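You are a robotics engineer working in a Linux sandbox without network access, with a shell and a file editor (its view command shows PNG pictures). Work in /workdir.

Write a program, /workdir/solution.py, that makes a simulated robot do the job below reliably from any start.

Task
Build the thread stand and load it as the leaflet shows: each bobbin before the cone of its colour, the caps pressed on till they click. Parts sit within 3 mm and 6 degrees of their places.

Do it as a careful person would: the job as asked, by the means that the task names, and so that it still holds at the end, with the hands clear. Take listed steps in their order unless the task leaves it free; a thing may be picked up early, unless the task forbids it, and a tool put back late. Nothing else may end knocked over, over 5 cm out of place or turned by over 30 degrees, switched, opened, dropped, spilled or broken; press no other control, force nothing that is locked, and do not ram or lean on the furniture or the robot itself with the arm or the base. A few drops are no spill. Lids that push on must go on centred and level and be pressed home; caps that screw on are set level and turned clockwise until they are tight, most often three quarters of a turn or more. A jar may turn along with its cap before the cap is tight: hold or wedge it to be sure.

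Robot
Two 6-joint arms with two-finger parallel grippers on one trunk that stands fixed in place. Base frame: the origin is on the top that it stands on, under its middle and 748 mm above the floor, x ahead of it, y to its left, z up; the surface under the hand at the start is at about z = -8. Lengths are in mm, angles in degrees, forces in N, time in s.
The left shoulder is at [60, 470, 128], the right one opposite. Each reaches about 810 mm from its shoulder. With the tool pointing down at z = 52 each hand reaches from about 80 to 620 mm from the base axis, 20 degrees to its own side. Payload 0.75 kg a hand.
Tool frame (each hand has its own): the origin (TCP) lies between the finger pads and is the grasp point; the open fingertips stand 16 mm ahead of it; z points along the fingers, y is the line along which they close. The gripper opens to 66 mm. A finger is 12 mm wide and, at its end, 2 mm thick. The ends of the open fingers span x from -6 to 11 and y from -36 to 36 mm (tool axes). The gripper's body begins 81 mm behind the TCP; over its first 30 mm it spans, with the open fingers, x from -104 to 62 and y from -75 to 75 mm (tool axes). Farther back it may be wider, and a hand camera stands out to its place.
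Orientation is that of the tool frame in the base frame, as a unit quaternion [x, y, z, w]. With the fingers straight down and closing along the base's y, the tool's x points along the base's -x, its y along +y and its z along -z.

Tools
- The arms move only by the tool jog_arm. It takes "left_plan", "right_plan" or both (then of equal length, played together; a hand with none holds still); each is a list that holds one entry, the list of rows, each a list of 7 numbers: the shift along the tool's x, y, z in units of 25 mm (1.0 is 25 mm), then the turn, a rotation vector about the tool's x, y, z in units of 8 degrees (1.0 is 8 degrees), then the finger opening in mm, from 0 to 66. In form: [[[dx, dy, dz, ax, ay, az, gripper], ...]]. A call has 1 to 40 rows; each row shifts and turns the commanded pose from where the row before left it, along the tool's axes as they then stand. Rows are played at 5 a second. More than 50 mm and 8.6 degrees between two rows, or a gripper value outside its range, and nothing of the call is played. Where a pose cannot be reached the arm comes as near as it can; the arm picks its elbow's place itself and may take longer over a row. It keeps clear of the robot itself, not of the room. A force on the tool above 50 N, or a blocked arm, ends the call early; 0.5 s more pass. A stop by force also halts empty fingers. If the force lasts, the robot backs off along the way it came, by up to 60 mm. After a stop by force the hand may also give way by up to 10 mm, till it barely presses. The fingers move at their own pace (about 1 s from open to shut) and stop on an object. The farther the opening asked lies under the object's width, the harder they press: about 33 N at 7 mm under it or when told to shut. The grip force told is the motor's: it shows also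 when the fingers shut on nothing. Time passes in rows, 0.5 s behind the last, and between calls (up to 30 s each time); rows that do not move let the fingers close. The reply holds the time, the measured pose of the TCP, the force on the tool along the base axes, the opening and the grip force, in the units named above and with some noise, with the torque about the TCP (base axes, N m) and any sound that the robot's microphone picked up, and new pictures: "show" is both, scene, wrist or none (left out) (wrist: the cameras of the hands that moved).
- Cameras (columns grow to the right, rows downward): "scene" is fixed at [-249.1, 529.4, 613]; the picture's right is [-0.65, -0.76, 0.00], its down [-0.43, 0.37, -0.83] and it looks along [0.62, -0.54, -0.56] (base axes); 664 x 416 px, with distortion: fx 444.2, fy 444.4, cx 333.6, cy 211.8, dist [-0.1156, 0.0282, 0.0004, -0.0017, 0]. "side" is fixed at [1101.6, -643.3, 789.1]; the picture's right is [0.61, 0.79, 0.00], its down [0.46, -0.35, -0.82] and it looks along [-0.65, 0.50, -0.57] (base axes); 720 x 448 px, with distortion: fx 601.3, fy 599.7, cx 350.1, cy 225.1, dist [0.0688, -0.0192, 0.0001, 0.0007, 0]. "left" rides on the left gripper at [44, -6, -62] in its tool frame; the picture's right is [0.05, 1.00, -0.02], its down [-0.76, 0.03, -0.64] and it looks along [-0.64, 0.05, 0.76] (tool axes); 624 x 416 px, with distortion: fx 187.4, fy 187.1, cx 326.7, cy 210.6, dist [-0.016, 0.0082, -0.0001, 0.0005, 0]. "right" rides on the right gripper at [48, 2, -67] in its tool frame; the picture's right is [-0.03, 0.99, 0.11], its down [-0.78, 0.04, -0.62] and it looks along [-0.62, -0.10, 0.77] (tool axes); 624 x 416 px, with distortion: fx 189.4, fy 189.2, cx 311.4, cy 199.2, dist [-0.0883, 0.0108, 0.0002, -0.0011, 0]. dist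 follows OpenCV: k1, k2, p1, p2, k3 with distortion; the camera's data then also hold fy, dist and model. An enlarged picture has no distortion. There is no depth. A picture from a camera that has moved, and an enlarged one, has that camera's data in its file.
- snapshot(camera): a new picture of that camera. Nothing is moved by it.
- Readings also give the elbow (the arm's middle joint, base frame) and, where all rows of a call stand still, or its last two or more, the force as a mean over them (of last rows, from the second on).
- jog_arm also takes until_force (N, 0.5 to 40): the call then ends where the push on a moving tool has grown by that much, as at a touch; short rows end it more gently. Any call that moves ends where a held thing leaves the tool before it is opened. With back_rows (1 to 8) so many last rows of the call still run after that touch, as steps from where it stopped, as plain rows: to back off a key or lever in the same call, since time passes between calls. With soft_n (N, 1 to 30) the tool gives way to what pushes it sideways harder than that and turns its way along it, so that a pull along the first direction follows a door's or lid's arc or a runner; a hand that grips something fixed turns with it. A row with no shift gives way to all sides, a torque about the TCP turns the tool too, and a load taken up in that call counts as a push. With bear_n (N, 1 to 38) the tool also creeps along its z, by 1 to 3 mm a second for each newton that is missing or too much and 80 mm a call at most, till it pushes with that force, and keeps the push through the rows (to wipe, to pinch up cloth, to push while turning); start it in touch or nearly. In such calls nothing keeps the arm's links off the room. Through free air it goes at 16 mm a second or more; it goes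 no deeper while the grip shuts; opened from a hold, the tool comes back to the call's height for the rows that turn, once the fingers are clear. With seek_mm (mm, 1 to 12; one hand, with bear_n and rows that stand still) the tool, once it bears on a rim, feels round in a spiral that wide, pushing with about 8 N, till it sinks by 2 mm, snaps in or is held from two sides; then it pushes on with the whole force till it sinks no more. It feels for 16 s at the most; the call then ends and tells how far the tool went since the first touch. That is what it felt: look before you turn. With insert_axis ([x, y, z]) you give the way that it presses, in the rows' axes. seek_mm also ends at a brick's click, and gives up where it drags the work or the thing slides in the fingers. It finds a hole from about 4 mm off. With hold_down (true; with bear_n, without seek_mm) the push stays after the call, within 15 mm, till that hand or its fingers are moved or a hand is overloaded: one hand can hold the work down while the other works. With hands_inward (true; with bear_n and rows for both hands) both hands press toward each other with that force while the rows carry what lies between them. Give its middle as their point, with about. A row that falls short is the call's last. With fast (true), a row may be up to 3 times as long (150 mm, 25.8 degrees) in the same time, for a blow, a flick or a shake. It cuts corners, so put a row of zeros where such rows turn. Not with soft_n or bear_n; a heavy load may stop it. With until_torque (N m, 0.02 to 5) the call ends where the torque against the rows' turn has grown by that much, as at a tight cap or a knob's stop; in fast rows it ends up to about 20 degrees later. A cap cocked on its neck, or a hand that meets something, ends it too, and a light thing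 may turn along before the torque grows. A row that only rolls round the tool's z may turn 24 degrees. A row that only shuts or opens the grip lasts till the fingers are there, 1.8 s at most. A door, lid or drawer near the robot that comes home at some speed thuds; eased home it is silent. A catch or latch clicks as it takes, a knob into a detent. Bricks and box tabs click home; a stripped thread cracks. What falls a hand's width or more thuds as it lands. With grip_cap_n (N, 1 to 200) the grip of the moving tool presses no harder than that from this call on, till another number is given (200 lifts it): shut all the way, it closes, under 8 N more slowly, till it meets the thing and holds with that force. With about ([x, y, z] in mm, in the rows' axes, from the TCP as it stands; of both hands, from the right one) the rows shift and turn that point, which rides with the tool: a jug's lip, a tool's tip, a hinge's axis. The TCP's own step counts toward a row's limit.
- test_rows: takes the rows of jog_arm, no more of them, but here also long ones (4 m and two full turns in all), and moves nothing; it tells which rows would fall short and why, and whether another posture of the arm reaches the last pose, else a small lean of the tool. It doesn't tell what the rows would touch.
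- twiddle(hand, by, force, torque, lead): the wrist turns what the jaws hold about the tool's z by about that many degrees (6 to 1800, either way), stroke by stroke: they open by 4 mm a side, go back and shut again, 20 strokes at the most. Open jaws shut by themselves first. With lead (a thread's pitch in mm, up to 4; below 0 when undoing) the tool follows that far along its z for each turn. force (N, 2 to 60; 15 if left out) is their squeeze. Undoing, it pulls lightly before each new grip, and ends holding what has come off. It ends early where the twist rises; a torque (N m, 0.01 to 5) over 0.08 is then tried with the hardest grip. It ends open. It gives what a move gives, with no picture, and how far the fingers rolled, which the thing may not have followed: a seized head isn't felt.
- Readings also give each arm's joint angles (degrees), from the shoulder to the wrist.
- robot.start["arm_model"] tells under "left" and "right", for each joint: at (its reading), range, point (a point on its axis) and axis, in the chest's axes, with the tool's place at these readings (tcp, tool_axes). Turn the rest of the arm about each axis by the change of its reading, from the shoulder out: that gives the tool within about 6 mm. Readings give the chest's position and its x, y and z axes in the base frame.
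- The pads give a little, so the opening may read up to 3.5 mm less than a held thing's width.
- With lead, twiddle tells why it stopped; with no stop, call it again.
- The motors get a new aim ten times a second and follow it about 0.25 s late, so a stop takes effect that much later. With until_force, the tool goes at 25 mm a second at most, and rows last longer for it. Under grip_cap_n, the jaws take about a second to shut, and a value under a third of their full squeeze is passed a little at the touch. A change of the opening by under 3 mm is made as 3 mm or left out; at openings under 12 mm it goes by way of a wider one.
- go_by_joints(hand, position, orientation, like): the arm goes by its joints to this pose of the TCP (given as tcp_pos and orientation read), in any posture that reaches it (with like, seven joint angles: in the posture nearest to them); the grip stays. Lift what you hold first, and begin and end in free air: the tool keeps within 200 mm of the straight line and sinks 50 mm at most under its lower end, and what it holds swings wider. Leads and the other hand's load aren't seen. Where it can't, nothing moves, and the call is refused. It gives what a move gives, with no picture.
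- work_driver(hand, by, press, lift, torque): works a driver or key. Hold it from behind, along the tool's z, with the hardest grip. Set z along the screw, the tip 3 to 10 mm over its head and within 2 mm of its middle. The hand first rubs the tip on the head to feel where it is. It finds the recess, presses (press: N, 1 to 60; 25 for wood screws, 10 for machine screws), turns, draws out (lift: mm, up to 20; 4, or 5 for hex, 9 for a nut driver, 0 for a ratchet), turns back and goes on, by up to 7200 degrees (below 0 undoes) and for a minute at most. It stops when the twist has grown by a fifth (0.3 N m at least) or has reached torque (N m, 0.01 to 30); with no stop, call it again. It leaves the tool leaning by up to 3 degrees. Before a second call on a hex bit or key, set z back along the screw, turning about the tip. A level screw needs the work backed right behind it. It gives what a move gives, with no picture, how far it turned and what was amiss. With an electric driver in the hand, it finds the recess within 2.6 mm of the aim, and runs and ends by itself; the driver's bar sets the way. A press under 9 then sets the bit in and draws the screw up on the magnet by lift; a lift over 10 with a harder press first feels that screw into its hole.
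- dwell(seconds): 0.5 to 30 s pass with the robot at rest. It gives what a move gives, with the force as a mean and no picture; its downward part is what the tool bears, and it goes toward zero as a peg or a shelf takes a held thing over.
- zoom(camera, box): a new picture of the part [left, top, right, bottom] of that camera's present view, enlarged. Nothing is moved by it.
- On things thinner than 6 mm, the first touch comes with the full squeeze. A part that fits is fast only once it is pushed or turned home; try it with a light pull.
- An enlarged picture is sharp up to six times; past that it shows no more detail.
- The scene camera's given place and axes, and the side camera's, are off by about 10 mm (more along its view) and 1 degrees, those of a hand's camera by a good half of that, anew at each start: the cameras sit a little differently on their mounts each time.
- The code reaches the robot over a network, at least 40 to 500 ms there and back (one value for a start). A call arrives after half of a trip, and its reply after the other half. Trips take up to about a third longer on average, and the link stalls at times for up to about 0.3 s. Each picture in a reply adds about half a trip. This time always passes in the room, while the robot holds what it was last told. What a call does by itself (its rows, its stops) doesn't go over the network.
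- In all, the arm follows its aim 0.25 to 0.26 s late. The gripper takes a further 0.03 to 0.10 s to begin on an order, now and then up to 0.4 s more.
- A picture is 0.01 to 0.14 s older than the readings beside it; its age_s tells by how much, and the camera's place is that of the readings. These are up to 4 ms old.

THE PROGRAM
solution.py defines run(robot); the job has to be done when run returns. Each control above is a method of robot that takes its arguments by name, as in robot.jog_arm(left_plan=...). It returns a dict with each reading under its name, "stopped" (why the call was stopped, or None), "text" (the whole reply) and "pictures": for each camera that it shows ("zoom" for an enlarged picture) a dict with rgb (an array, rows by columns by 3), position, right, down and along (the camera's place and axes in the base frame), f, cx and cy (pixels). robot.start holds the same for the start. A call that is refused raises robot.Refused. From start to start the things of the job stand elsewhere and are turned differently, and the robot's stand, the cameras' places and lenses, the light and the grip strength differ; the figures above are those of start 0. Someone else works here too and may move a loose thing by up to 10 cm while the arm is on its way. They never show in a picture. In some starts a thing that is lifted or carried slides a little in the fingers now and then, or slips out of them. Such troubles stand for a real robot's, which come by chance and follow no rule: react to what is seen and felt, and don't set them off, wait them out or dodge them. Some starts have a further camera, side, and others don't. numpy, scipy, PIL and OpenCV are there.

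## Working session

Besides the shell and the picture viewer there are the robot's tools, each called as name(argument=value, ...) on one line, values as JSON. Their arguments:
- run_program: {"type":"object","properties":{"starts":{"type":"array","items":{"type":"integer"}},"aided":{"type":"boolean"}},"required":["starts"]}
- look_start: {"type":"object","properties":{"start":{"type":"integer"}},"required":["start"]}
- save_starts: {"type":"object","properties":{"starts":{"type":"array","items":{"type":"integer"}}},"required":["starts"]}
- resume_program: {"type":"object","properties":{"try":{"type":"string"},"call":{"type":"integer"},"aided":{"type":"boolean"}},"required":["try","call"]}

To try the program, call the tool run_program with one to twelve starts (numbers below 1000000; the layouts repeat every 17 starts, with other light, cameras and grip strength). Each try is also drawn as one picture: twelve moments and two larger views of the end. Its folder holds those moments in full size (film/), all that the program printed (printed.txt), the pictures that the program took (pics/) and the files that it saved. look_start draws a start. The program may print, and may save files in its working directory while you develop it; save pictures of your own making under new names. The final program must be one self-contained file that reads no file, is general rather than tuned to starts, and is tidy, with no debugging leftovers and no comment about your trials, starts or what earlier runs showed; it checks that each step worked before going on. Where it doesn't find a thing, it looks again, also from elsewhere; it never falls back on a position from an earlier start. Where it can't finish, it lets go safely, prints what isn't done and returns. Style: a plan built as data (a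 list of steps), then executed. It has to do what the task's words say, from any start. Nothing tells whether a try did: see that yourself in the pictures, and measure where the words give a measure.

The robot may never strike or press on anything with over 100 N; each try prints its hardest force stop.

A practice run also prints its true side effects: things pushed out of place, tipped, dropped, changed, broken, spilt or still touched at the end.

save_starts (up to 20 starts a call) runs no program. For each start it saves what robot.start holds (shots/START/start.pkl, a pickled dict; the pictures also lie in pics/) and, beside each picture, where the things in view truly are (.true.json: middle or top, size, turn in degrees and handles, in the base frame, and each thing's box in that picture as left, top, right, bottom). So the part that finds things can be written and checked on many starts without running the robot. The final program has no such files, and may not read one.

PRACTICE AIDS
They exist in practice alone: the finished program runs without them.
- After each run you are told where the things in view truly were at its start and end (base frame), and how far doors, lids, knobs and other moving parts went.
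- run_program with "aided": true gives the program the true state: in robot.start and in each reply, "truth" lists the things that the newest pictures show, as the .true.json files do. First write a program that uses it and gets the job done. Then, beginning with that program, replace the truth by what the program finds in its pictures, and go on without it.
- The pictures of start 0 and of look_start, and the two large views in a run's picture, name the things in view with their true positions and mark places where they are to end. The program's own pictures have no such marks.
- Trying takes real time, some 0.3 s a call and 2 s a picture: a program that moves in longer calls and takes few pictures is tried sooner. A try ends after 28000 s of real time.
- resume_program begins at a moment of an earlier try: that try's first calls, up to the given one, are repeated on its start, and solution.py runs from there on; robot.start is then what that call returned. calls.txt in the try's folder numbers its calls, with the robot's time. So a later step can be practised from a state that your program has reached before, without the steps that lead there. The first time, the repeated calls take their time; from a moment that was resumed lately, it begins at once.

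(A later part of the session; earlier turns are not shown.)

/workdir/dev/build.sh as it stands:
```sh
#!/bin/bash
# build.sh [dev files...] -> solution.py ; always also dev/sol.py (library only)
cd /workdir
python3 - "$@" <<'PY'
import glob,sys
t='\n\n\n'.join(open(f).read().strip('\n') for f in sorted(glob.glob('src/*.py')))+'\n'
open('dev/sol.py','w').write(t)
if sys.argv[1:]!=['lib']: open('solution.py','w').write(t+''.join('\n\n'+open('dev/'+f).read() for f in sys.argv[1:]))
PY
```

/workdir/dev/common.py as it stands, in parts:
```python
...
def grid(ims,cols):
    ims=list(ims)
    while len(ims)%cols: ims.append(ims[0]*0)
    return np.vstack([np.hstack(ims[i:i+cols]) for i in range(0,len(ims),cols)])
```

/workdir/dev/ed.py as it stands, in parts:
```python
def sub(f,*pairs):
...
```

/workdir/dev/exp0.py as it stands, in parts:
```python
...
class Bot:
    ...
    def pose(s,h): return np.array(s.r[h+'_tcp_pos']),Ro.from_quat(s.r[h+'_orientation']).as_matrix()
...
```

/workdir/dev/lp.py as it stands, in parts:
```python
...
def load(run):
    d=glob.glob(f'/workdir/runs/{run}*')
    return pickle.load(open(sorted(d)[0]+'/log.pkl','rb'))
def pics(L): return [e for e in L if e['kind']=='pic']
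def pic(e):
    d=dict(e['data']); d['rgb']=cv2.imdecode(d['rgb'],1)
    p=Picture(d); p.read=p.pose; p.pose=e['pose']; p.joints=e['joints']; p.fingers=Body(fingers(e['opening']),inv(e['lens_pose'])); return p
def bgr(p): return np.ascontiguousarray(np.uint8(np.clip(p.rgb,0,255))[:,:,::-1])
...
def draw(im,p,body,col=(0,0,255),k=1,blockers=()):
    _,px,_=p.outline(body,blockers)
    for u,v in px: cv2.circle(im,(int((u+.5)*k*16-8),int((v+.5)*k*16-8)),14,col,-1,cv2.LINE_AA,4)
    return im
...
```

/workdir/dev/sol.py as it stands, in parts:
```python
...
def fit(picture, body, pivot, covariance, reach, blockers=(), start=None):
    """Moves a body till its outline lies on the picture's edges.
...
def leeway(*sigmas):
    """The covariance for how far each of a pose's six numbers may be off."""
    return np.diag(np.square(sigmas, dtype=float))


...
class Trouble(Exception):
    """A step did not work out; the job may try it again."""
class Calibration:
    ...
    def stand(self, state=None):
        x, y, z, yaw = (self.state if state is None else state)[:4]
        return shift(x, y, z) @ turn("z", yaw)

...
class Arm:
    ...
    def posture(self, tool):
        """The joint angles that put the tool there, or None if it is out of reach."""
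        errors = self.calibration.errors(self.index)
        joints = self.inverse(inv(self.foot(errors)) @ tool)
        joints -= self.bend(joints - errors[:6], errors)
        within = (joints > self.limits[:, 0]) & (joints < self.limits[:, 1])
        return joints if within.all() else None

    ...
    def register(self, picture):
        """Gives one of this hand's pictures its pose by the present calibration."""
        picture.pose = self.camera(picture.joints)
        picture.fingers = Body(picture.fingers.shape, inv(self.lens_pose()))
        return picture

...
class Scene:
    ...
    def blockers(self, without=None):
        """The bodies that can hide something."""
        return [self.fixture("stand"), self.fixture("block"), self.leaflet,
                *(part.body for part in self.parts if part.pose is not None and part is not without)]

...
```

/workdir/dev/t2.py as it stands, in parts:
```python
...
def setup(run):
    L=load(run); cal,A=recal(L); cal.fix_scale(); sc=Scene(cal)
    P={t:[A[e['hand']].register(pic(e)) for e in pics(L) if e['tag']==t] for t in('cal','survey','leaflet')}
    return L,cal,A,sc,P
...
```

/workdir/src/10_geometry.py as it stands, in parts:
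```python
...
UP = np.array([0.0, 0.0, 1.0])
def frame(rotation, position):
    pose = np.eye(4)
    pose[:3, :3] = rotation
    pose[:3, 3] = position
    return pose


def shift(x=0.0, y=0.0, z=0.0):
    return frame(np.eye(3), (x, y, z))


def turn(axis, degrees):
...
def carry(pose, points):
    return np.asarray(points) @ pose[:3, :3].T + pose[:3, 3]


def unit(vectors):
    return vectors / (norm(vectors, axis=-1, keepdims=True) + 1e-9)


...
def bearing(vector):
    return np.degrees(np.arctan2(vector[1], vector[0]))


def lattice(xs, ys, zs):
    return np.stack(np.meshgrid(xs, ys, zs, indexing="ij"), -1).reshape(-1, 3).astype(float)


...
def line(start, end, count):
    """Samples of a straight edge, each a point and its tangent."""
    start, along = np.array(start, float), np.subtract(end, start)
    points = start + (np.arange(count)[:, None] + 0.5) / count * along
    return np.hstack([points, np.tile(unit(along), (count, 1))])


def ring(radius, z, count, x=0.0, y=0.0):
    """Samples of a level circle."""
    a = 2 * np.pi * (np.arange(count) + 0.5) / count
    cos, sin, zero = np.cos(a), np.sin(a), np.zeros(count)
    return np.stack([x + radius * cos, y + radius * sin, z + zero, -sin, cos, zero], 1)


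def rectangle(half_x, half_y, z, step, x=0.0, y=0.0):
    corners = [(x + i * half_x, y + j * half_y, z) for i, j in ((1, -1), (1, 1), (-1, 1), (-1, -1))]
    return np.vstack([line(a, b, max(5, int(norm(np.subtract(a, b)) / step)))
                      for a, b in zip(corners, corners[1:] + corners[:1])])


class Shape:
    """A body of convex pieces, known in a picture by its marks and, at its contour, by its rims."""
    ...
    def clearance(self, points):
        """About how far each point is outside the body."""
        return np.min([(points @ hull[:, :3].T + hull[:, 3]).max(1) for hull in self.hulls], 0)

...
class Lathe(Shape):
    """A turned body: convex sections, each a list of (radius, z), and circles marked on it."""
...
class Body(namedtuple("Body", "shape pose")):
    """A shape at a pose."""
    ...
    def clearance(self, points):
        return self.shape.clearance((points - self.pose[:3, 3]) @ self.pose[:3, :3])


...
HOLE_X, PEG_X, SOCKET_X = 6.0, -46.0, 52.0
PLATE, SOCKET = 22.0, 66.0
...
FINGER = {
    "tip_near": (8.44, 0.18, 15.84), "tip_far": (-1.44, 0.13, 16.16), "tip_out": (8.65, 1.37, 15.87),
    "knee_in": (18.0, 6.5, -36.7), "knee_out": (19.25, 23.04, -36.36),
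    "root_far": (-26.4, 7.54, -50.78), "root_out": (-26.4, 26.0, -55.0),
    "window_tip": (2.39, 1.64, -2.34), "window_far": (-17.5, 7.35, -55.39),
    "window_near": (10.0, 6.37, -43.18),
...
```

```bash
cd /workdir && cat src/40_scene.py; cat dev/cal.py dev/e2.py dev/t2.py dev/log.py dev/ed.py
```

```text
# ------------------------------------------------------------------------------------- scene

HUES = {"red": 0, "yellow": 48, "green": 128, "teal": 183, "blue": 225}
COLOURS = ("red", "yellow", "green", "blue")
STUB = 14.0         # how deep a pin or the mast stands in the block


def paint(pictures, points, blockers=()):
    """The names that would do for the colour that the pictures show at these points."""
    colours = np.vstack([np.ones((1, 3))] + [
        picture.colours(picture.project(points))[picture.shows(points, blockers)] for picture in pictures])
    chroma = colours @ np.exp(2j * np.pi * np.arange(3) / 3) / (colours.max(1) + 15)
    vivid = chroma[abs(chroma) >= np.percentile(abs(chroma), 70)].mean()
    names = ["steel"]
    if np.median(abs(chroma)) < 0.42:
        names.append("grey")
    if abs(vivid) > 0.17:
        names.append(max(HUES, key=lambda name: np.cos(np.angle(vivid) - np.radians(HUES[name]))))
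    return names


class Part:
    """One of the kit's parts, with what is known of where it is."""

    def __init__(self, kind, colour, shape):
        self.kind, self.colour, self.shape = kind, colour, shape
        self.pose = None        # None while it is not known
        self.seated = False

    def __str__(self):
        return f"{self.colour} {self.kind}"

    @property
    def body(self):
        return Body(self.shape, self.pose)


Sighting = namedtuple("Sighting", "pose support count")


class Scene:
    """What stands where, as far as the pictures have shown it."""

    def __init__(self, calibration):
        self.calibration, self.scale = calibration, calibration.scale
        self.shapes = kit(self.scale) | furnishings(self.scale)
        self.leaflet = Body(self.shapes["leaflet"], calibration.tray() @ self.scaled(170, 0, TABLE_Z))
        contents = [*itertools.product(("bobbin", "cone"), COLOURS), *[("pin", "grey")] * 4,
                    *[("cap", "grey")] * 4, ("mast", "steel"), ("bar", "teal")]
        self.parts = [Part(kind, colour, self.shapes[kind]) for kind, colour in contents]

    def scaled(self, x, y, z):
        return shift(*self.scale * np.array([x, y, z], float))

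    def fixture(self, name):
        place = self.calibration.stand if name == "stand" else self.calibration.tray
        return Body(self.shapes[name], place())

    def blockers(self, without=None):
        """The bodies that can hide something."""
        return [self.fixture("stand"), self.fixture("block"), self.leaflet,
                *(part.body for part in self.parts if part.pose is not None and part is not without)]

    def floor(self, places, sunk=0.0):
        """The height of what is under each place; on the block, less what a thing is sunk by."""
        heights = np.full(len(places), self.fixture("table").corners[:, 2].max())
        for name in ("tray", "rim", "block", "stand"):
            body = self.fixture(name)
            top = body.corners[:, 2].max()
            over = body.clearance(places * [1, 1, 0] + (top - 1) * UP) < 0
            heights[over] = top - sunk * (name == "block")
        return heights

    @staticmethod
    def examine(body, pictures, doubt, reach, blockers):
        """Fits a body to one picture after another; each may be a little off against the others."""
        shape, pose = body
        support = count = 0
        for picture in pictures:
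            pivot = shift(*carry(pose, shape.middle))
            match = fit(picture, Body(shape, pose), pivot, doubt, reach, blockers)
            support, count = support + match.support * match.count, count + match.count
            if match.support > 0.5:
                pose, doubt = match.pose, match.covariance + leeway(0.8, 0.8, 0.4, 0.1, 0.1, 0.1)
        return Sighting(pose, support / (count + 8), count)

    @staticmethod
    def best_views(pictures, place, count):
        """The pictures that show most of the surroundings of a place, the best last."""
        around = place + lattice((-25, 0, 25), (-25, 0, 25), (0, 30))
        merits = [picture.shows(around).mean() * min(picture.per_mm(place), 2.5) for picture in pictures]
        return [pictures[k] for k in np.argsort(merits)[-count:] if merits[k] > 0.12]

    def candidates(self, kind, lean, pictures, tiles):
        """The likeliest poses of a kind of part that rests on one of the tiles at this lean."""
        shape, found = self.shapes[kind], []
        offsets = lattice(spread(TILE / 2, 2), spread(TILE / 2, 2), [0]) @ self.calibration.tray()[:3, :3].T
        round_about = isinstance(shape, Lathe) and lean % 180 == 0
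        yaws = [0] if round_about else np.arange(0, 180 if kind == "bar" else 360, 380 / shape.radius)
        sunk = STUB * self.scale * (kind in ("pin", "mast") and lean == 0)
        for tile in tiles:
            views = self.best_views(pictures, tile, 3 if round_about else 2)
            moves = offsets + (self.floor(tile + offsets, sunk) - tile[2])[:, None] * UP
            for yaw in yaws if views else ():
                rest = turn("z", yaw) @ turn("y", lean) @ shift(*-shape.middle)
                pose = shift(*tile - carry(rest, shape.corners)[:, 2].min() * UP) @ rest
                scores = scan(views, Body(shape, pose), moves, 1.3 if round_about else 2)
                for _ in range(3 if round_about else 1):
                    best = scores.argmax()
                    found.append((scores[best], shift(*moves[best]) @ pose))
                    scores[norm(offsets - offsets[best], axis=1) < 12] = 0
        return [pose for score, pose in sorted(found, key=lambda entry: -entry[0])[:25] if score > 0.25]

    def judge(self, kind, pose, pictures):
        """Examines a candidate. Gives the sighting and its colour."""
        shape, blockers = self.shapes[kind], self.blockers()
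        views = self.best_views(pictures, carry(pose, shape.middle), 3)
        sighting = self.examine(Body(shape, pose), views, leeway(2, 2, 1.5, 1, 1, 4), 2.5, blockers)
        if sighting.support > 0.5:
            sighting = self.examine(Body(shape, sighting.pose), views, leeway(2, 2, 1, 1, 1, 2), 1.5, blockers)
        return sighting, paint(views, carry(sighting.pose, shape.inside), blockers)

    def find(self, parts, pictures, tiles, need, tipped=False):
        """Looks for these parts on the tiles, as they should stand or also tipped over."""
        sightings = []
        for kind in sorted({part.kind for part in parts if part.pose is None}):
            leans = [0, self.shapes[kind].lying, 180][:1 + tipped * (1 + (kind in ("cap", "cone")))]
            sightings += [(kind, *self.judge(kind, pose, pictures)) for lean in leans
                          for pose in self.candidates(kind, lean, pictures, tiles)]
        for kind, sighting, colour in sorted(sightings, key=lambda entry: -entry[1].support):
            wanted = [part for part in parts if part.pose is None and part.kind == kind]
            filled = carry(sighting.pose, self.shapes[kind].inside)
            if not wanted or sighting.support < need - 0.15 \
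                    or any((body.clearance(filled) < -1).mean() > 0.25 for body in self.blockers()):
                continue
            sighting, colour = self.judge(kind, sighting.pose, pictures)
            for part in wanted:
                if part.colour in colour and sighting.support > need:
                    part.pose = sighting.pose
                    break

    def tiles(self, xs, ys):
        """The middles of the squares that cover these ranges, given in the tray's frame."""
        spots = lattice(*(np.arange(low + TILE / 2, high + TILE / 2, TILE) for low, high in (xs, ys)), [0])
        places = carry(self.calibration.tray(), spots - PLATE * self.scale * UP)
        return places[self.leaflet.clearance(places + 40 * UP) > -15]


TILE = 60.0
def pointing(p,az,tilt): return shift(*p)@turn('z',az)@turn('y',180-tilt)
def park(a): a.order=66; a.follow([a.posture(pointing((270,a.side*350,230),-a.side*20,0))])
def calibrate(robot):
    cal=Calibration(); arms=[Arm(robot,n,cal) for n in('left','right')]; stand=kit(1)['stand']; seen=[]
    for a in arms: park(a)
    for a in arms:
        s=a.side
        for k,(x,y,z,az,tilt) in enumerate([(0,150,210,75,0),(-130,60,190,20,5),(20,190,145,110,15),(-50,60,120,60,22),(-110,230,145,60,35),(10,150,170,135,-10)]):
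            q=a.posture(cal.stand()@pointing((x,s*y,z),-s*az,tilt))
            if q is None: say('unreach',k); continue
            a.order=[66,50,66,40,66,66][k]; a.follow([q]); STATE['tag']='cal'; p=a.look()
            f=a.observe_fingers(p); r=None
            if k>2: r=a.observe_stand(p,stand,8,.75)
            if r is None:
                gs=[inv(p.pose)@g for g in plate_guesses(p,cal.stand())]
                for g in gs:
                    r=a.observe_stand(p,stand,8,.75,start=g)
                    if r is not None: break
            say(a.name,k,f,r is not None,cal.state[:5],cal.errors(a.index)[:6])
            if r is not None: seen.append((a,p,r))
            if k in (2,5):
                cal.forget()
                for b,p,r in seen: b.observe_fingers(b.register(p)); b.observe_stand(p,stand,2,.7,start=r)
        park(a)
    b=[t for t in robot.truth if 'base' in t['name']]
    say('size',cal.state[4]*290,cal.state[:4],b and (b[0]['centre'],b[0]['size'],b[0]['yaw']+90,b[0]['foot_top_z'][0]+22*cal.state[4]))
    cal.fix_scale(); say(cal.errors(0)); say(cal.errors(1))
    return cal,arms
@logged
def run(robot):
    cal,arms=calibrate(robot); S=cal.stand()
    for a in arms:
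        s=a.side; STATE['tag']='survey'
        for x,y,az,tilt in ((-130,320,0,0),(-35,320,0,0),(60,320,0,0),(165,330,0,8)):
            q=a.posture(S@pointing((x,s*y,180),az,tilt))
            if q is None: say('unreach',x); continue
            a.follow([q]); a.look(carry(S,lattice((x-70,x+150),(s*150,s*490),(-25,40))))
        if s<0:
            STATE['tag']='leaflet'
            q=a.posture(S@pointing((10,-110,150),0,15))
            if q is not None: a.follow([q]); a.look(carry(S,lattice((170,220),(-210,0),(-25,70))))
        park(a)
    T={}
    for e in LOG:
        for t in e.get('truth') or []: T[(t['name'],tuple(t['centre']))]=t
    T=list(T.values()); k=cal.scale
    def near(n,a): return np.array(min([t for t in T if n in t['name']],key=lambda t:np.hypot(t['centre'][0]-330,t['centre'][1]-a.side*230))['centre'])
    for a,items in ((arms[0],[('pin',65),('cap',25),('rod',65),('hole',18),('socket',25)]),(arms[1],[('cone',50),('bobbin',22),('bar',50),('peg',18)])):
        for n,r in items:
            c={'hole':(6,105,0),'socket':(52,0,66),'peg':(-44,-105,7)}.get(n); c=near(n,a) if c is None else carry(S,np.array(c)*k)
            for az,inc in ((-30,12),(-5,58),(-85,45)):
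                for dz in (0,15,30,-15,45):
                    R=pointing((0,0,0),a.side*(az+dz),max(inc-30,0) if n not in('socket','bar') else max(inc-25,10)); d=pointing((0,0,0),a.side*(az+dz),inc if n not in('socket','bar') else max(inc,25))[:3,2]
                    cam=(R@a.lens_pose())[:3,3]; L=(S[2,3]+118+cam[2]-c[2])/-d[2]; R[:3,3]=c-L*d-cam; q=a.posture(R)
                    if q is not None and R[0,3]>150 and abs(R[1,3])<470: break
                else: say('unreach',n,az); continue
                a.follow([q]); STATE['tag']=n; p=a.look(c+r*np.vstack([a.camera()[:3,:2].T,-a.camera()[:3,:2].T])); p.entry['at']=c
        park(a)
from lp import *
import time
from multiprocessing import Pool
cv2.setNumThreads(1)
KIND={'rod':'mast'}
def setup(run):
    L=load(run); cal,A=recal(L); cal.fix_scale(); sc=Scene(cal)
    P={t:[A[e['hand']].register(pic(e)) for e in pics(L) if e['tag']==t] for t in('cal','survey','leaflet')}
    return L,cal,A,sc,P
def one(run):
    L,cal,A,sc,P=setup(run); t0=time.time(); T=truth(int(run[-3:])%17); b=[t for t in T if 'base' in t['name']][0]
    W=cal.stand()@inv(shift(*b['centre'][:2],b['centre'][2]-22*sc.scale)@turn('z',b['yaw']+90))
    pp=P['survey']+P['cal']; log=[]; J=sc.judge
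    def judge(kind,pose,pictures):
        r=J(kind,pose,pictures); log.append((kind,*r)); return r
    sc.judge=judge
    tiles=np.vstack([sc.tiles((-200,330),(130,520)),sc.tiles((-200,330),(-520,-130))])
    small=[p for p in sc.parts if p.kind!='bar']
    sc.find(small,pp,tiles,.7); t1=time.time(); sc.find(sc.parts[-1:],pp,sc.tiles((-150,-90),(-30,30)),.7); sc.find(small,pp,tiles,.55,True); t2=time.time()
    o=f'{run} {t1-t0:.0f}+{t2-t1:.0f}s missing {[str(p) for p in sc.parts if p.pose is None]}'; worst=[]
    for t in T:
        k=t['name'].split()[-1]; k=KIND.get(k,k)
        if k=='base': continue
        c=carry(W,t['centre']); d=[p.body.middle-c for p in sc.parts if p.pose is not None and p.kind==k and (p.colour in t['name'] or p.colour not in COLOURS)]
        e=min(d,key=norm) if d else np.full(3,99.)
        if norm(e[:2])>7 or abs(e[2])>3: worst.append((t['name'],e.round(1)))
    o+=f' {cal.note.count("T")}T size {cal.scale*290-b["size"][0]:.1f} {offset(inv(cal.stand())@cal.tray())[[0,1,5]]} off {worst}\n    '
    for k in('bobbin','cone','pin','cap','mast','bar'):
        mids=np.array([p.body.middle for p in sc.parts if p.pose is not None]); good=[s.support for kk,s,c in log for p in sc.parts if p.pose is s.pose and kk==k]
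        bad=[(s.support,c[-1]) for kk,s,c in log if kk==k and (k not in('pin','cap') or 'grey' in c) and norm((mids-carry(s.pose,sc.shapes[k].middle))[:,:2],axis=1).min()>22]
        m=max(bad+[(0,'')]); o+=f'{k} {min(good+[9]):.2f}/{m[0]:.2f}{m[1][:3]}  '
    return o
if __name__=='__main__':
    for o in Pool(2).imap(one,[r for r in RUNS if len(sys.argv)<2 or r[-3:] in sys.argv]): print(o,flush=True)
# ---- dev logging
import pickle, time, traceback
np.set_printoptions(precision=2,suppress=True,linewidth=190)
LOG=[]; OUT=open('o.txt','w'); STATE={'calls':0,'t':0}
def say(*a): print('[%d %d p%d]'%(STATE['calls'],STATE['t'],len([e for e in LOG if e['kind']=='pic'])),*a,file=OUT,flush=True)
class Spy:
    def __init__(s,r): s.r=r; s.start=r.start; s.Refused=r.Refused; s.truth=r.start.get('truth')
    def __getattr__(s,n):
        def f(**k):
            z=getattr(s.r,n)(**k); STATE['calls']+=1; STATE['t']=z.get('time',STATE['t']); s.last=z
            if z.get('truth'): s.truth=z['truth']
            if n!='zoom':
                ex=[l for l in z['text'].split('\n') if not l.startswith(('left_','right_','time','chest','stops so far')) and 'joints allow' not in l]
                if ex: say('   !!',[e[:200] for e in ex])
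            return z
        return f
_look=Arm.look
def look(s,*a,**k):
    p=_look(s,*a,**k); d=dict(s.robot.last['pictures']['zoom']); d['rgb']=cv2.imencode('.png',d['rgb'])[1]
    p.no=len([e for e in LOG if e['kind']=='pic'])
    LOG.append(dict(kind='pic',no=p.no,call=STATE['calls'],hand=s.name,data=d,pose=p.pose,joints=p.joints,opening=s.opening,lens_pose=s.lens_pose(),state=s.calibration.state.copy(),scale=s.calibration.scale,truth=s.robot.truth,tag=STATE.get('tag') or traceback.extract_stack()[-2].name,fits=[]))
    p.entry=LOG[-1]
    return p
Arm.look=look
def logged(body):
    def run(robot):
        robot=Spy(robot); LOG.append(dict(kind='start',r=dict(robot.start)))
        try: body(robot)
        finally: say('end cpu %.0f'%time.process_time()); pickle.dump(LOG,open('log.pkl','wb'))
    return run
def sub(f,*pairs):
    f='/workdir/src/'+f if not f.startswith('/') else f
    import glob; f=glob.glob(f+'*')[0]; t=open(f).read()
    for a,b in zip(pairs[::2],pairs[1::2]):
        if isinstance(a,tuple):
            i=t.index(a[0]); j=t.index(a[1],i+1) if a[1] else len(t); t=t[:i]+b+t[j:]
        else:
            assert t.count(a)==1,(t.count(a),a); t=t.replace(a,b)
    open(f,'w').write(t)
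```

```bash
cd /workdir && cat dev/lp.py dev/common.py dev/mont.py; ls runs; ls runs/012_start112; head -c 1500 runs/012_start112/o.txt; cat runs/012_start112/calls.txt | head -8
```

```text
# helpers for logged pictures
from common import *
import sol
from sol import *
def load(run):
    d=glob.glob(f'/workdir/runs/{run}*')
    return pickle.load(open(sorted(d)[0]+'/log.pkl','rb'))
def pics(L): return [e for e in L if e['kind']=='pic']
def pic(e):
    d=dict(e['data']); d['rgb']=cv2.imdecode(d['rgb'],1)
    p=Picture(d); p.read=p.pose; p.pose=e['pose']; p.joints=e['joints']; p.fingers=Body(fingers(e['opening']),inv(e['lens_pose'])); return p
def bgr(p): return np.ascontiguousarray(np.uint8(np.clip(p.rgb,0,255))[:,:,::-1])
def label(im,t):
    im=np.ascontiguousarray(im); cv2.putText(im,t,(3,14),0,.45,(0,0,0),3);cv2.putText(im,t,(3,14),0,.45,(0,255,255),1); return im
class FakeRobot:
    def __init__(s,start): s.start=start
def rig(L):
    cal=Calibration(); r=FakeRobot(L[0]['r']); return cal,{n:Arm(r,n,cal) for n in('left','right')}
def draw(im,p,body,col=(0,0,255),k=1,blockers=()):
    _,px,_=p.outline(body,blockers)
    for u,v in px: cv2.circle(im,(int((u+.5)*k*16-8),int((v+.5)*k*16-8)),14,col,-1,cv2.LINE_AA,4)
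    return im
def big(p,k): return cv2.resize(bgr(p),None,fx=k,fy=k,interpolation=cv2.INTER_CUBIC)
def tri(obs):
    A=np.zeros((3,3));b=np.zeros(3)
    for p,uv in obs:
        d=unit(p.rays(np.array([uv],float))[0]); M=np.eye(3)-np.outer(d,d); A+=M; b+=M@p.eye
    return np.linalg.solve(A,b)
def onz(p,uv,z):
    d=p.rays(np.array([uv],float))[0]; return p.eye+d*(z-p.eye[2])/d[2]
def standpose(e): return shift(*e['state'][:3])@turn('z',e['state'][3])
RUNS=[f'011_start{s}' for s in range(102,111)]+[f'012_start{s}' for s in range(111,119)]
def recal(L):
    E=pics(L); cal,A=rig(L); st=E[-1]['state']; st=st.copy() if len(st)==48 else np.r_[st[:5],st[[0,1,3]],st[5:]]; cal.state=st.copy(); stand=kit(1)['stand']; lm=furnishings(1)['landmarks']; o=''
    for e in E:
        if e['tag'] not in('cal','survey'): continue
        a=A[e['hand']]; p=a.register(pic(e))
        if e['tag']=='cal': a.observe_fingers(p)
        o+=' '+'.S'[a.observe(p,stand,cal.stand,4,.7) is not None]+'.T'[a.observe(p,lm,cal.tray,5,.6,[Body(stand,cal.stand())]) is not None]
    cal.note=o
    return cal,A
import json,glob,pickle,numpy as np,cv2,sys,os
from scipy.spatial.transform import Rotation as Ro
np.set_printoptions(precision=2,suppress=True,linewidth=170)
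def truth(s):
    things={}
    for f in glob.glob(f'/workdir/shots/{s}/pics/*.true.json'):
        for t in json.load(open(f))['things']:
            things[(t['name'],tuple(t['centre']))]=t
    return [things[k] for k in sorted(things)]
def start(s): return pickle.load(open(f'/workdir/shots/{s}/start.pkl','rb'))
def saved(): return sorted(int(x) for x in os.listdir('/workdir/shots'))
def camR(p): return np.array([p['right'],p['down'],p['along']]).T
def proj(p,X):
    X=np.asarray(X,float); c=(X-np.asarray(p['position']))@camR(p)
    x,y=c[...,0]/c[...,2],c[...,1]/c[...,2]
    if p.get('dist') is not None:
        k1,k2,p1,p2,k3=p['dist']; r=x*x+y*y; g=1+k1*r+k2*r*r+k3*r**3
        x,y=x*g+2*p1*x*y+p2*(r+2*x*x),y*g+p1*(r+2*y*y)+2*p2*x*y
    return np.stack([p['f']*x+p['cx'],p.get('fy',p['f'])*y+p['cy']],-1)
def grid(ims,cols):
    ims=list(ims)
    while len(ims)%cols: ims.append(ims[0]*0)
    return np.vstack([np.hstack(ims[i:i+cols]) for i in range(0,len(ims),cols)])
import sys,cv2,numpy as np
# usage: mont.py out cols width [rot] files...
out,cols,w=sys.argv[1],int(sys.argv[2]),int(sys.argv[3]); fs=sys.argv[4:]
rot=False
if fs[0]=='rot': rot=True; fs=fs[1:]
ims=[]
for f in fs:
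    im=cv2.imread(f)
    if im is None: print('missing',f); continue
    if rot: im=im[::-1,::-1]
    h=w*2//3
    s=min(w/im.shape[1],h/im.shape[0])
    im=cv2.resize(im,None,fx=s,fy=s,interpolation=cv2.INTER_AREA if s<1 else cv2.INTER_CUBIC)
    c=np.zeros((h,w,3),np.uint8); c[:im.shape[0],:im.shape[1]]=im[:h,:w]
    p=f.split('/'); lab=p[-1][:-4]
    if p[0]=='runs': lab=p[1].replace('start','s')+' '+lab
    cv2.putText(c,lab,(3,14),0,.45,(0,0,0),3);cv2.putText(c,lab,(3,14),0,.45,(0,255,255),1)
    ims.append(c)
while len(ims)%cols: ims.append(ims[0]*0)
cv2.imwrite(out,np.vstack([np.hstack(ims[i:i+cols]) for i in range(0,len(ims),cols)]))
002_start1
003_start0
005_start0
005_start5
006_start0
007_start0
008_start3
009_start3
010_start13
011_start102
011_start103
011_start104
011_start105
011_start106
011_start107
011_start108
011_start109
011_start110
012_start111
012_start112
012_start113
012_start114
012_start115
012_start116
012_start117
012_start118
calls.txt
film
film.png
log.pkl
o.txt
pics
printed.txt
solution.py
[4 15 p1] left 0 True True [337.55 -21.    12.68  10.48   0.98] [-0.15  0.1   0.22  3.14  1.3   1.  ]
[6 22 p2] left 1 True True [326.3  -11.49  18.89   5.31   0.94] [-0.08  0.07  0.68  3.83  0.96  6.35]
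[8 32 p3] left 2 True True [327.57 -10.83  24.76   5.75   0.95] [-0.03  0.12 -1.34  3.72  2.88  5.91]
[10 39 p4] left 3 True True [330.14  -8.74  17.55   6.92   0.95] [-0.02  0.5  -0.38  3.69  1.64  4.85]
[12 44 p5] left 4 True True [329.16  -7.59  18.5    6.92   0.95] [-0.04  0.32 -0.12  3.66  1.62  4.81]
[14 54 p6] left 5 True True [329.34  -7.85  18.51   6.92   0.95] [-0.04  0.35 -0.17  3.66  1.64  4.79]
[17 67 p7] right 0 True True [325.13 -12.14  18.4    6.32   0.95] [ 2.06  0.12 -0.45 -3.66 -2.11 -3.32]
[19 73 p8] right 1 True True [327.62  -9.99  17.73   6.61   0.95] [ 2.23  0.68 -1.04 -3.9  -2.37 -3.4 ]
[21 81 p9] right 2 True True [328.4  -10.34  16.92   6.7    0.95] [ 2.16  0.66 -0.52 -4.01 -2.73 -3.55]
[23 89 p10] right 3 True True [329.   -10.05  17.04   6.79   0.95] [ 2.11  0.91 -0.81 -3.98 -2.56 -3.55]
[25 95 p11] right 4 True True [328.99 -10.36  17.82   6.81   0.95] [ 2.05  0.75 -0.7  -3.99 -2.5  -3.63]
[27 104 p12] right 5 True True [329.04 -10.35  17.78   6.81   0.95] [ 2.05  0.76 -0.7  -3.98 -2.51 -3.65]
[28 112 p12] size 274.71580776632175 [329.04 -10.39  17.91   6.81] ([325.0, -15.0, 39.0], [273.0, 124.0, 83.0], 6.0, np.float64(18.84050955468648))
[28 112 p12] [-0.14  0.34 -0.07  3.68  1.59  4.8   0.79 -2.68 -0.57 -0.17  0.12 -0.   -3.73 -1.38  6.94 -0.231 5.5 s jog_arm
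2 10.6 s jog_arm
3 15.8 s jog_arm
4 16.2 s zoom
5 22.6 s jog_arm
6 23.0 s zoom
7 32.1 s jog_arm
8 32.5 s zoom
```

View /workdir/start0/pics/000_scene.png

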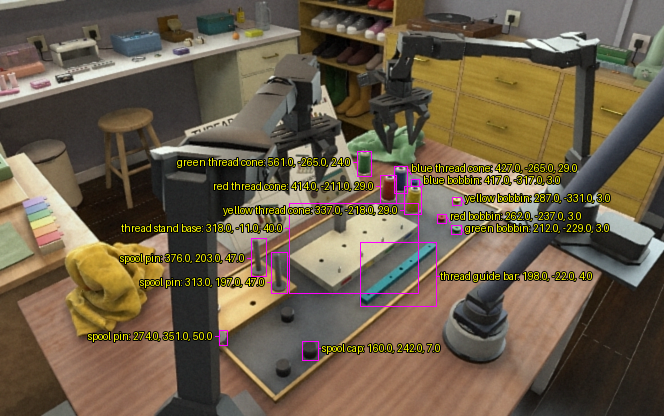

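View /workdir/start0/pics/000_side.png

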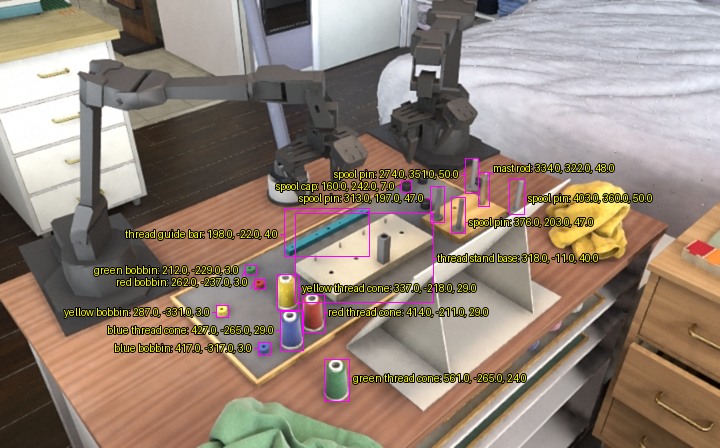

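```bash
cd /workdir && cat > src/50_planner.py <<'EOF'
# ---------------------------------------------------------------------------------- planning

# How each kind of part is gripped: its width, the heights on it that will do, how far ahead of
# the TCP the pads take it, and the tool's best tilt against it.
Hold = namedtuple("Hold", "width heights ahead tilt")
HOLDS = {
    "bobbin": Hold(20.5, (6,), 12, 5),
    "pin": Hold(12, (76, 58), 6, 10),
    "cone": Hold(36, (40, 50), 6, 15),
    "cap": Hold(26, (9,), 9, 5),
    "mast": Hold(14, (58,), 8, 35),
    "bar": Hold(18, (7,), 11, 5),
}
Transfer = namedtuple("Transfer", "cost arm grasp pick opening")


def pointing(place, heading, tilt):
    """A tool pose: fingers down, then tilted toward the heading with the camera underneath."""
    return shift(*place) @ turn("z", heading) @ turn("y", 180 - tilt)


def grasps(part):
    """The ways to grip a part, as (cost, the tool's pose in the part's frame)."""
    hold = HOLDS[part.kind]
    for rank, height in enumerate(hold.heights):
        for tilt in range(-65, 86, 10):
            grasp = shift(z=height * part.shape.scale) @ turn("y", 180 - tilt) @ shift(-3.5, 0, -hold.ahead)
            lowest = carry(grasp, list(FINGER.values()))[:, 2].min()
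            rise = np.clip(2 - lowest, 0, 3)
            yield 0.3 * rank + ((tilt - hold.tilt) / 45) ** 2, shift(z=rise) @ grasp


def stand_off(shape, grasp):
    """The step back, in the tool's frame, that takes the open fingers clear of a part."""
    return shift(z=-np.clip(26 - carry(inv(grasp), shape.corners)[:, 2].min(), 32, 60))


@cache
def hand(opening):
    """Points on the hand, in the tool's frame."""
    def box(xs, ys, zs):
        points = lattice(*(np.linspace(a, b, 2 + int(abs(b - a) / 18)) for a, b in (xs, ys, zs)))
        return points[((points == points.min(0)) | (points == points.max(0))).any(1)]

    finger = [line(FINGER[a], FINGER[b], 12)[:, :3] for a, b in (
        ("tip_near", "knee_in"), ("tip_out", "knee_out"), ("tip_far", "root_far"), ("tip_far", "root_out"))]
    finger = np.vstack([*finger, *FINGER.values(), box((-27, 22), (7, 26), (-62, -46))]) + [0, opening / 2, 0]
    return np.vstack([finger, finger * [1, -1, 1], box((-22, 22), (-75, 75), (-100, -64)),
                      box((-38, 30), (-30, 30), (-235, -110)), box((-108, -45), (-24, 24), (-150, -103)),
                      box((36, 62), (-17, 17), (-82, -56))])


def risk(points, room, bodies):
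    """For each body, 0 if all points have the room that they want and 1 at a touch; summed."""
    total, low, high = 0.0, points.min(0) - room.max(), points.max(0) + room.max()
    for body in bodies:
        corners = body.corners
        least, most = corners.min(0), corners.max(0)
        if (least > high).any() or (most < low).any():
            continue
        wanted = room + 3 * (body.shape.radius < 90)
        near = np.maximum(least - points, points - most).max(1) < wanted
        if near.any():
            total += max(1 - (body.clearance(points[near]) / wanted[near]).min(), 0) ** 2
    return total


def hand_risk(tools, opening, bodies, extra=0.0):
    """The risk for the hand at all these poses; its tips want less room than its body."""
    points = hand(round(opening))
    room = extra + np.clip(3.4 - 0.12 * points[:, 2], 1.5, 13)
    return risk(np.vstack([carry(tool, points) for tool in tools]), np.tile(room, len(tools)), bodies)


def strain(arm, tools):
    """How awkward the worst of these poses is for the arm; infinite if one is out of reach."""
    worst = 0.0
    for tool in tools:
        joints = arm.posture(tool)
        if joints is None:
            return np.inf
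        cramped = np.maximum(1 - np.abs(joints[:, None] - arm.limits).min(1) / 24, 0)
        worst = max(worst, 3 * cramped @ cramped + (joints[3] / 100) ** 2 + (joints[5] / 170) ** 2)
    return worst


def cheapest(options, surcharge, limit=np.inf):
    """The cheapest (cost, option) once the slow surcharge(option, leeway) is added to each cost."""
    best = (limit, None)
    for cost, option in sorted(options, key=lambda entry: entry[0]):
        if cost >= best[0]:
            break
        extra, result = surcharge(option, best[0] - cost)
        if cost + extra < best[0]:
            best = (cost + extra, result)
    return best if best[1] is not None else (np.inf, None)


def price(danger):
    return 6 * danger if danger < 1 else np.inf


def spins(shape, pose):
    """The poses that are as good as this one for a part, being turned about its axis."""
    if not isinstance(shape, Lathe):
        return [pose, pose @ turn("z", 180)]
    if abs(pose[2, 2]) > 0.8:
        return [pose @ turn("z", spin) for spin in range(0, 360, 12)]
    return [pose @ turn("z", bearing(pose[2]) + spin) for spin in (0, 180)]


class Planner:
    """Chooses grips and routes that are within reach and touch nothing."""

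    def __init__(self, scene, arms):
        self.scene, self.arms = scene, arms

    def picking(self, arm, part, pose, grasp, limit=np.inf):
        """The best (cost, (tool pose, opening)) for taking the part from this pose."""
        bodies, back = self.scene.obstacles(part), stand_off(part.shape, grasp)
        tools = [spun @ grasp for spun in spins(part.shape, pose)]
        costs = [strain(arm, [tool, tool @ back, shift(z=30) @ tool]) for tool in tools]
        options = [(cost + penalty, (tool, HOLDS[part.kind].width + slack))
                   for cost, tool in zip(costs, tools) for slack, penalty in ((20, 0), (10, 0.5))]

        def surcharge(option, _):
            tool, opening = option
            way = [tool, tool @ shift(z=back[2, 3] / 2), tool @ back, shift(z=25) @ tool]
            return price(hand_risk(way, opening, bodies)), option

        return cheapest(options, surcharge, limit)

    def placing(self, arm, part, pose, depth, grasp, limit=np.inf):
        """The best (cost, tool pose) for lowering the part to this pose from depth above it."""
        bodies, back = self.scene.obstacles(part), stand_off(part.shape, grasp)
        tools = [spun @ grasp for spun in spins(part.shape, pose)]
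        options = [(strain(arm, [shift(z=depth + 15) @ tool, tool, tool @ back]), tool) for tool in tools]

        def surcharge(tool, _):
            way = [tool, tool @ shift(z=back[2, 3] / 2), tool @ back]
            way += [shift(z=z) @ tool for z in np.arange(15, depth + 30, 20)]
            return price(hand_risk(way, HOLDS[part.kind].width + 10, bodies)), tool

        return cheapest(options, surcharge, limit)

    def transfer(self, part, start, goal, depth, limit=12.0):
        """The best way for one hand to take the part from start to goal, or None."""
        def surcharge(option, leeway_left):
            arm, grasp = option
            first, pick = self.picking(arm, part, start, grasp, leeway_left)
            if pick is None:
                return np.inf, None
            second, _ = self.placing(arm, part, goal, depth, grasp, leeway_left - first)
            return first + second, (arm, grasp, *pick)

        able = [arm for arm in self.arms
                if max(norm(pose[:3, 3] - arm.shoulder) for pose in (start, goal)) < arm.links.sum()]
        cost, best = cheapest([(cost, (arm, grasp)) for cost, grasp in grasps(part) for arm in able],
                              surcharge, limit)
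        return best and Transfer(cost, *best)

    @staticmethod
    def raised(arm, tool, height):
        """The posture for the tool lifted to a height, and drawn in as far as its reach needs."""
        lift = max(height - tool[2, 3], 0)
        inward = unit((arm.shoulder - tool[:3, 3]) * [1, 1, 0])
        postures = (arm.posture(shift(*lift * (UP + pull * inward)) @ tool) for pull in (0, 0.3, 0.6, 1, -0.5))
        return next((joints for joints in postures if joints is not None), None)

    def route(self, arm, goal, load=None):
        """Postures that lead to the goal over the lowest clear way; load is a body in the hand."""
        end, bodies = arm.posture(goal), self.scene.obstacles()
        if end is None:
            raise Trouble("the place is out of reach")

        def surcharge(height, _):
            way = [arm.joints, self.raised(arm, arm.tool(), height), self.raised(arm, goal, height), end]
            way = [joints for joints in way if joints is not None]
            tools = [arm.tool(joints) for a, b in zip(way, way[1:])
                     for joints in np.linspace(a, b, 2 + int(np.abs(b - a) @ [0.5, 0.4, 0.3, 0.1, 0.1, 0.1]))]
            across = [arm.tool(joints) for joints in np.linspace(way[1], way[-2], 30)]
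            danger = hand_risk(tools, arm.opening, bodies) + hand_risk(across, arm.opening, bodies, 14)
            if load:
                points = np.vstack([carry(tool @ load.pose, load.shape.points[::3]) for tool in across])
                danger += risk(points, np.full(len(points), 16.0), bodies)
            return 10 * danger, way[1:]

        lowest = min(arm.tool()[2, 3], goal[2, 3])
        return cheapest([(lift / 150, lowest + lift) for lift in range(0, 260, 25)], surcharge)[1]
EOF
python3 - <<'EOF'
import sys; sys.path.insert(0,'/workdir/dev')
from ed import sub
sub('00','import cached_property','import cache, cached_property')
sub('10','        self.corners = scale * np.vstack(pieces)\n','        self.scale, self.corners = scale, scale * np.vstack(pieces)\n',
'''        "peg": Lathe(''','''        "socket": Shape(stand_pieces[1:], [ring(7.3, SOCKET, 30, SOCKET_X)], scale,
                        [rectangle(9.8, 9.8, SOCKET, 2.5, SOCKET_X),
                         *(line(foot, foot + SOCKET * UP, 14) for foot in stand_pieces[1][::2])]),
        "peg": Lathe(''')
sub('40','''    def floor(self''','''    def obstacles(self, without=None):
        """The bodies that the hands keep clear of."""
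        return [*self.blockers(without), *map(self.fixture, ("table", "tray", "rim"))]

    def floor(self''')
EOF
cd dev; ./build.sh lib; cat > t5.py <<'EOF'
from t2 import *
L,cal,A,sc,P=setup('012_start113')
print(A['left'].limits, A['right'].limits)
ims=[]
for e in pics(L):
    if e['tag']=='socket':
        a=A[e['hand']]; p=a.register(pic(e)); b=Body(sc.shapes['socket'],cal.stand())
        m=fit(p,b,shift(*b.middle),leeway(1,1,1,.2,.2,.2),2); print(m.step,m.support)
        ims.append(draw(bgr(p),p,Body(b.shape,m.pose))[::-1,::-1])
cv2.imwrite('/tmp/a.png',grid(ims,3))
EOF
python3 t5.py
```

```text
[[-169.    169.  ]
 [ -86.74   75.26]
 [  12.    160.71]
 [-169.    169.  ]
 [   8.    120.  ]
 [-169.    169.  ]] [[-169.    169.  ]
 [ -86.85   75.15]
 [  12.    160.89]
 [-169.    169.  ]
 [   8.    120.  ]
 [-169.    169.  ]]
[ 0.1  -0.12  1.01  0.18 -0.12  0.01] 0.9207310625251515
[-0.59 -0.26  0.71 -0.03  0.03 -0.06] 0.9510390990707697
[ 0.27  1.19  1.85  0.01 -0.08 -0.11] 0.9869370203654299
```

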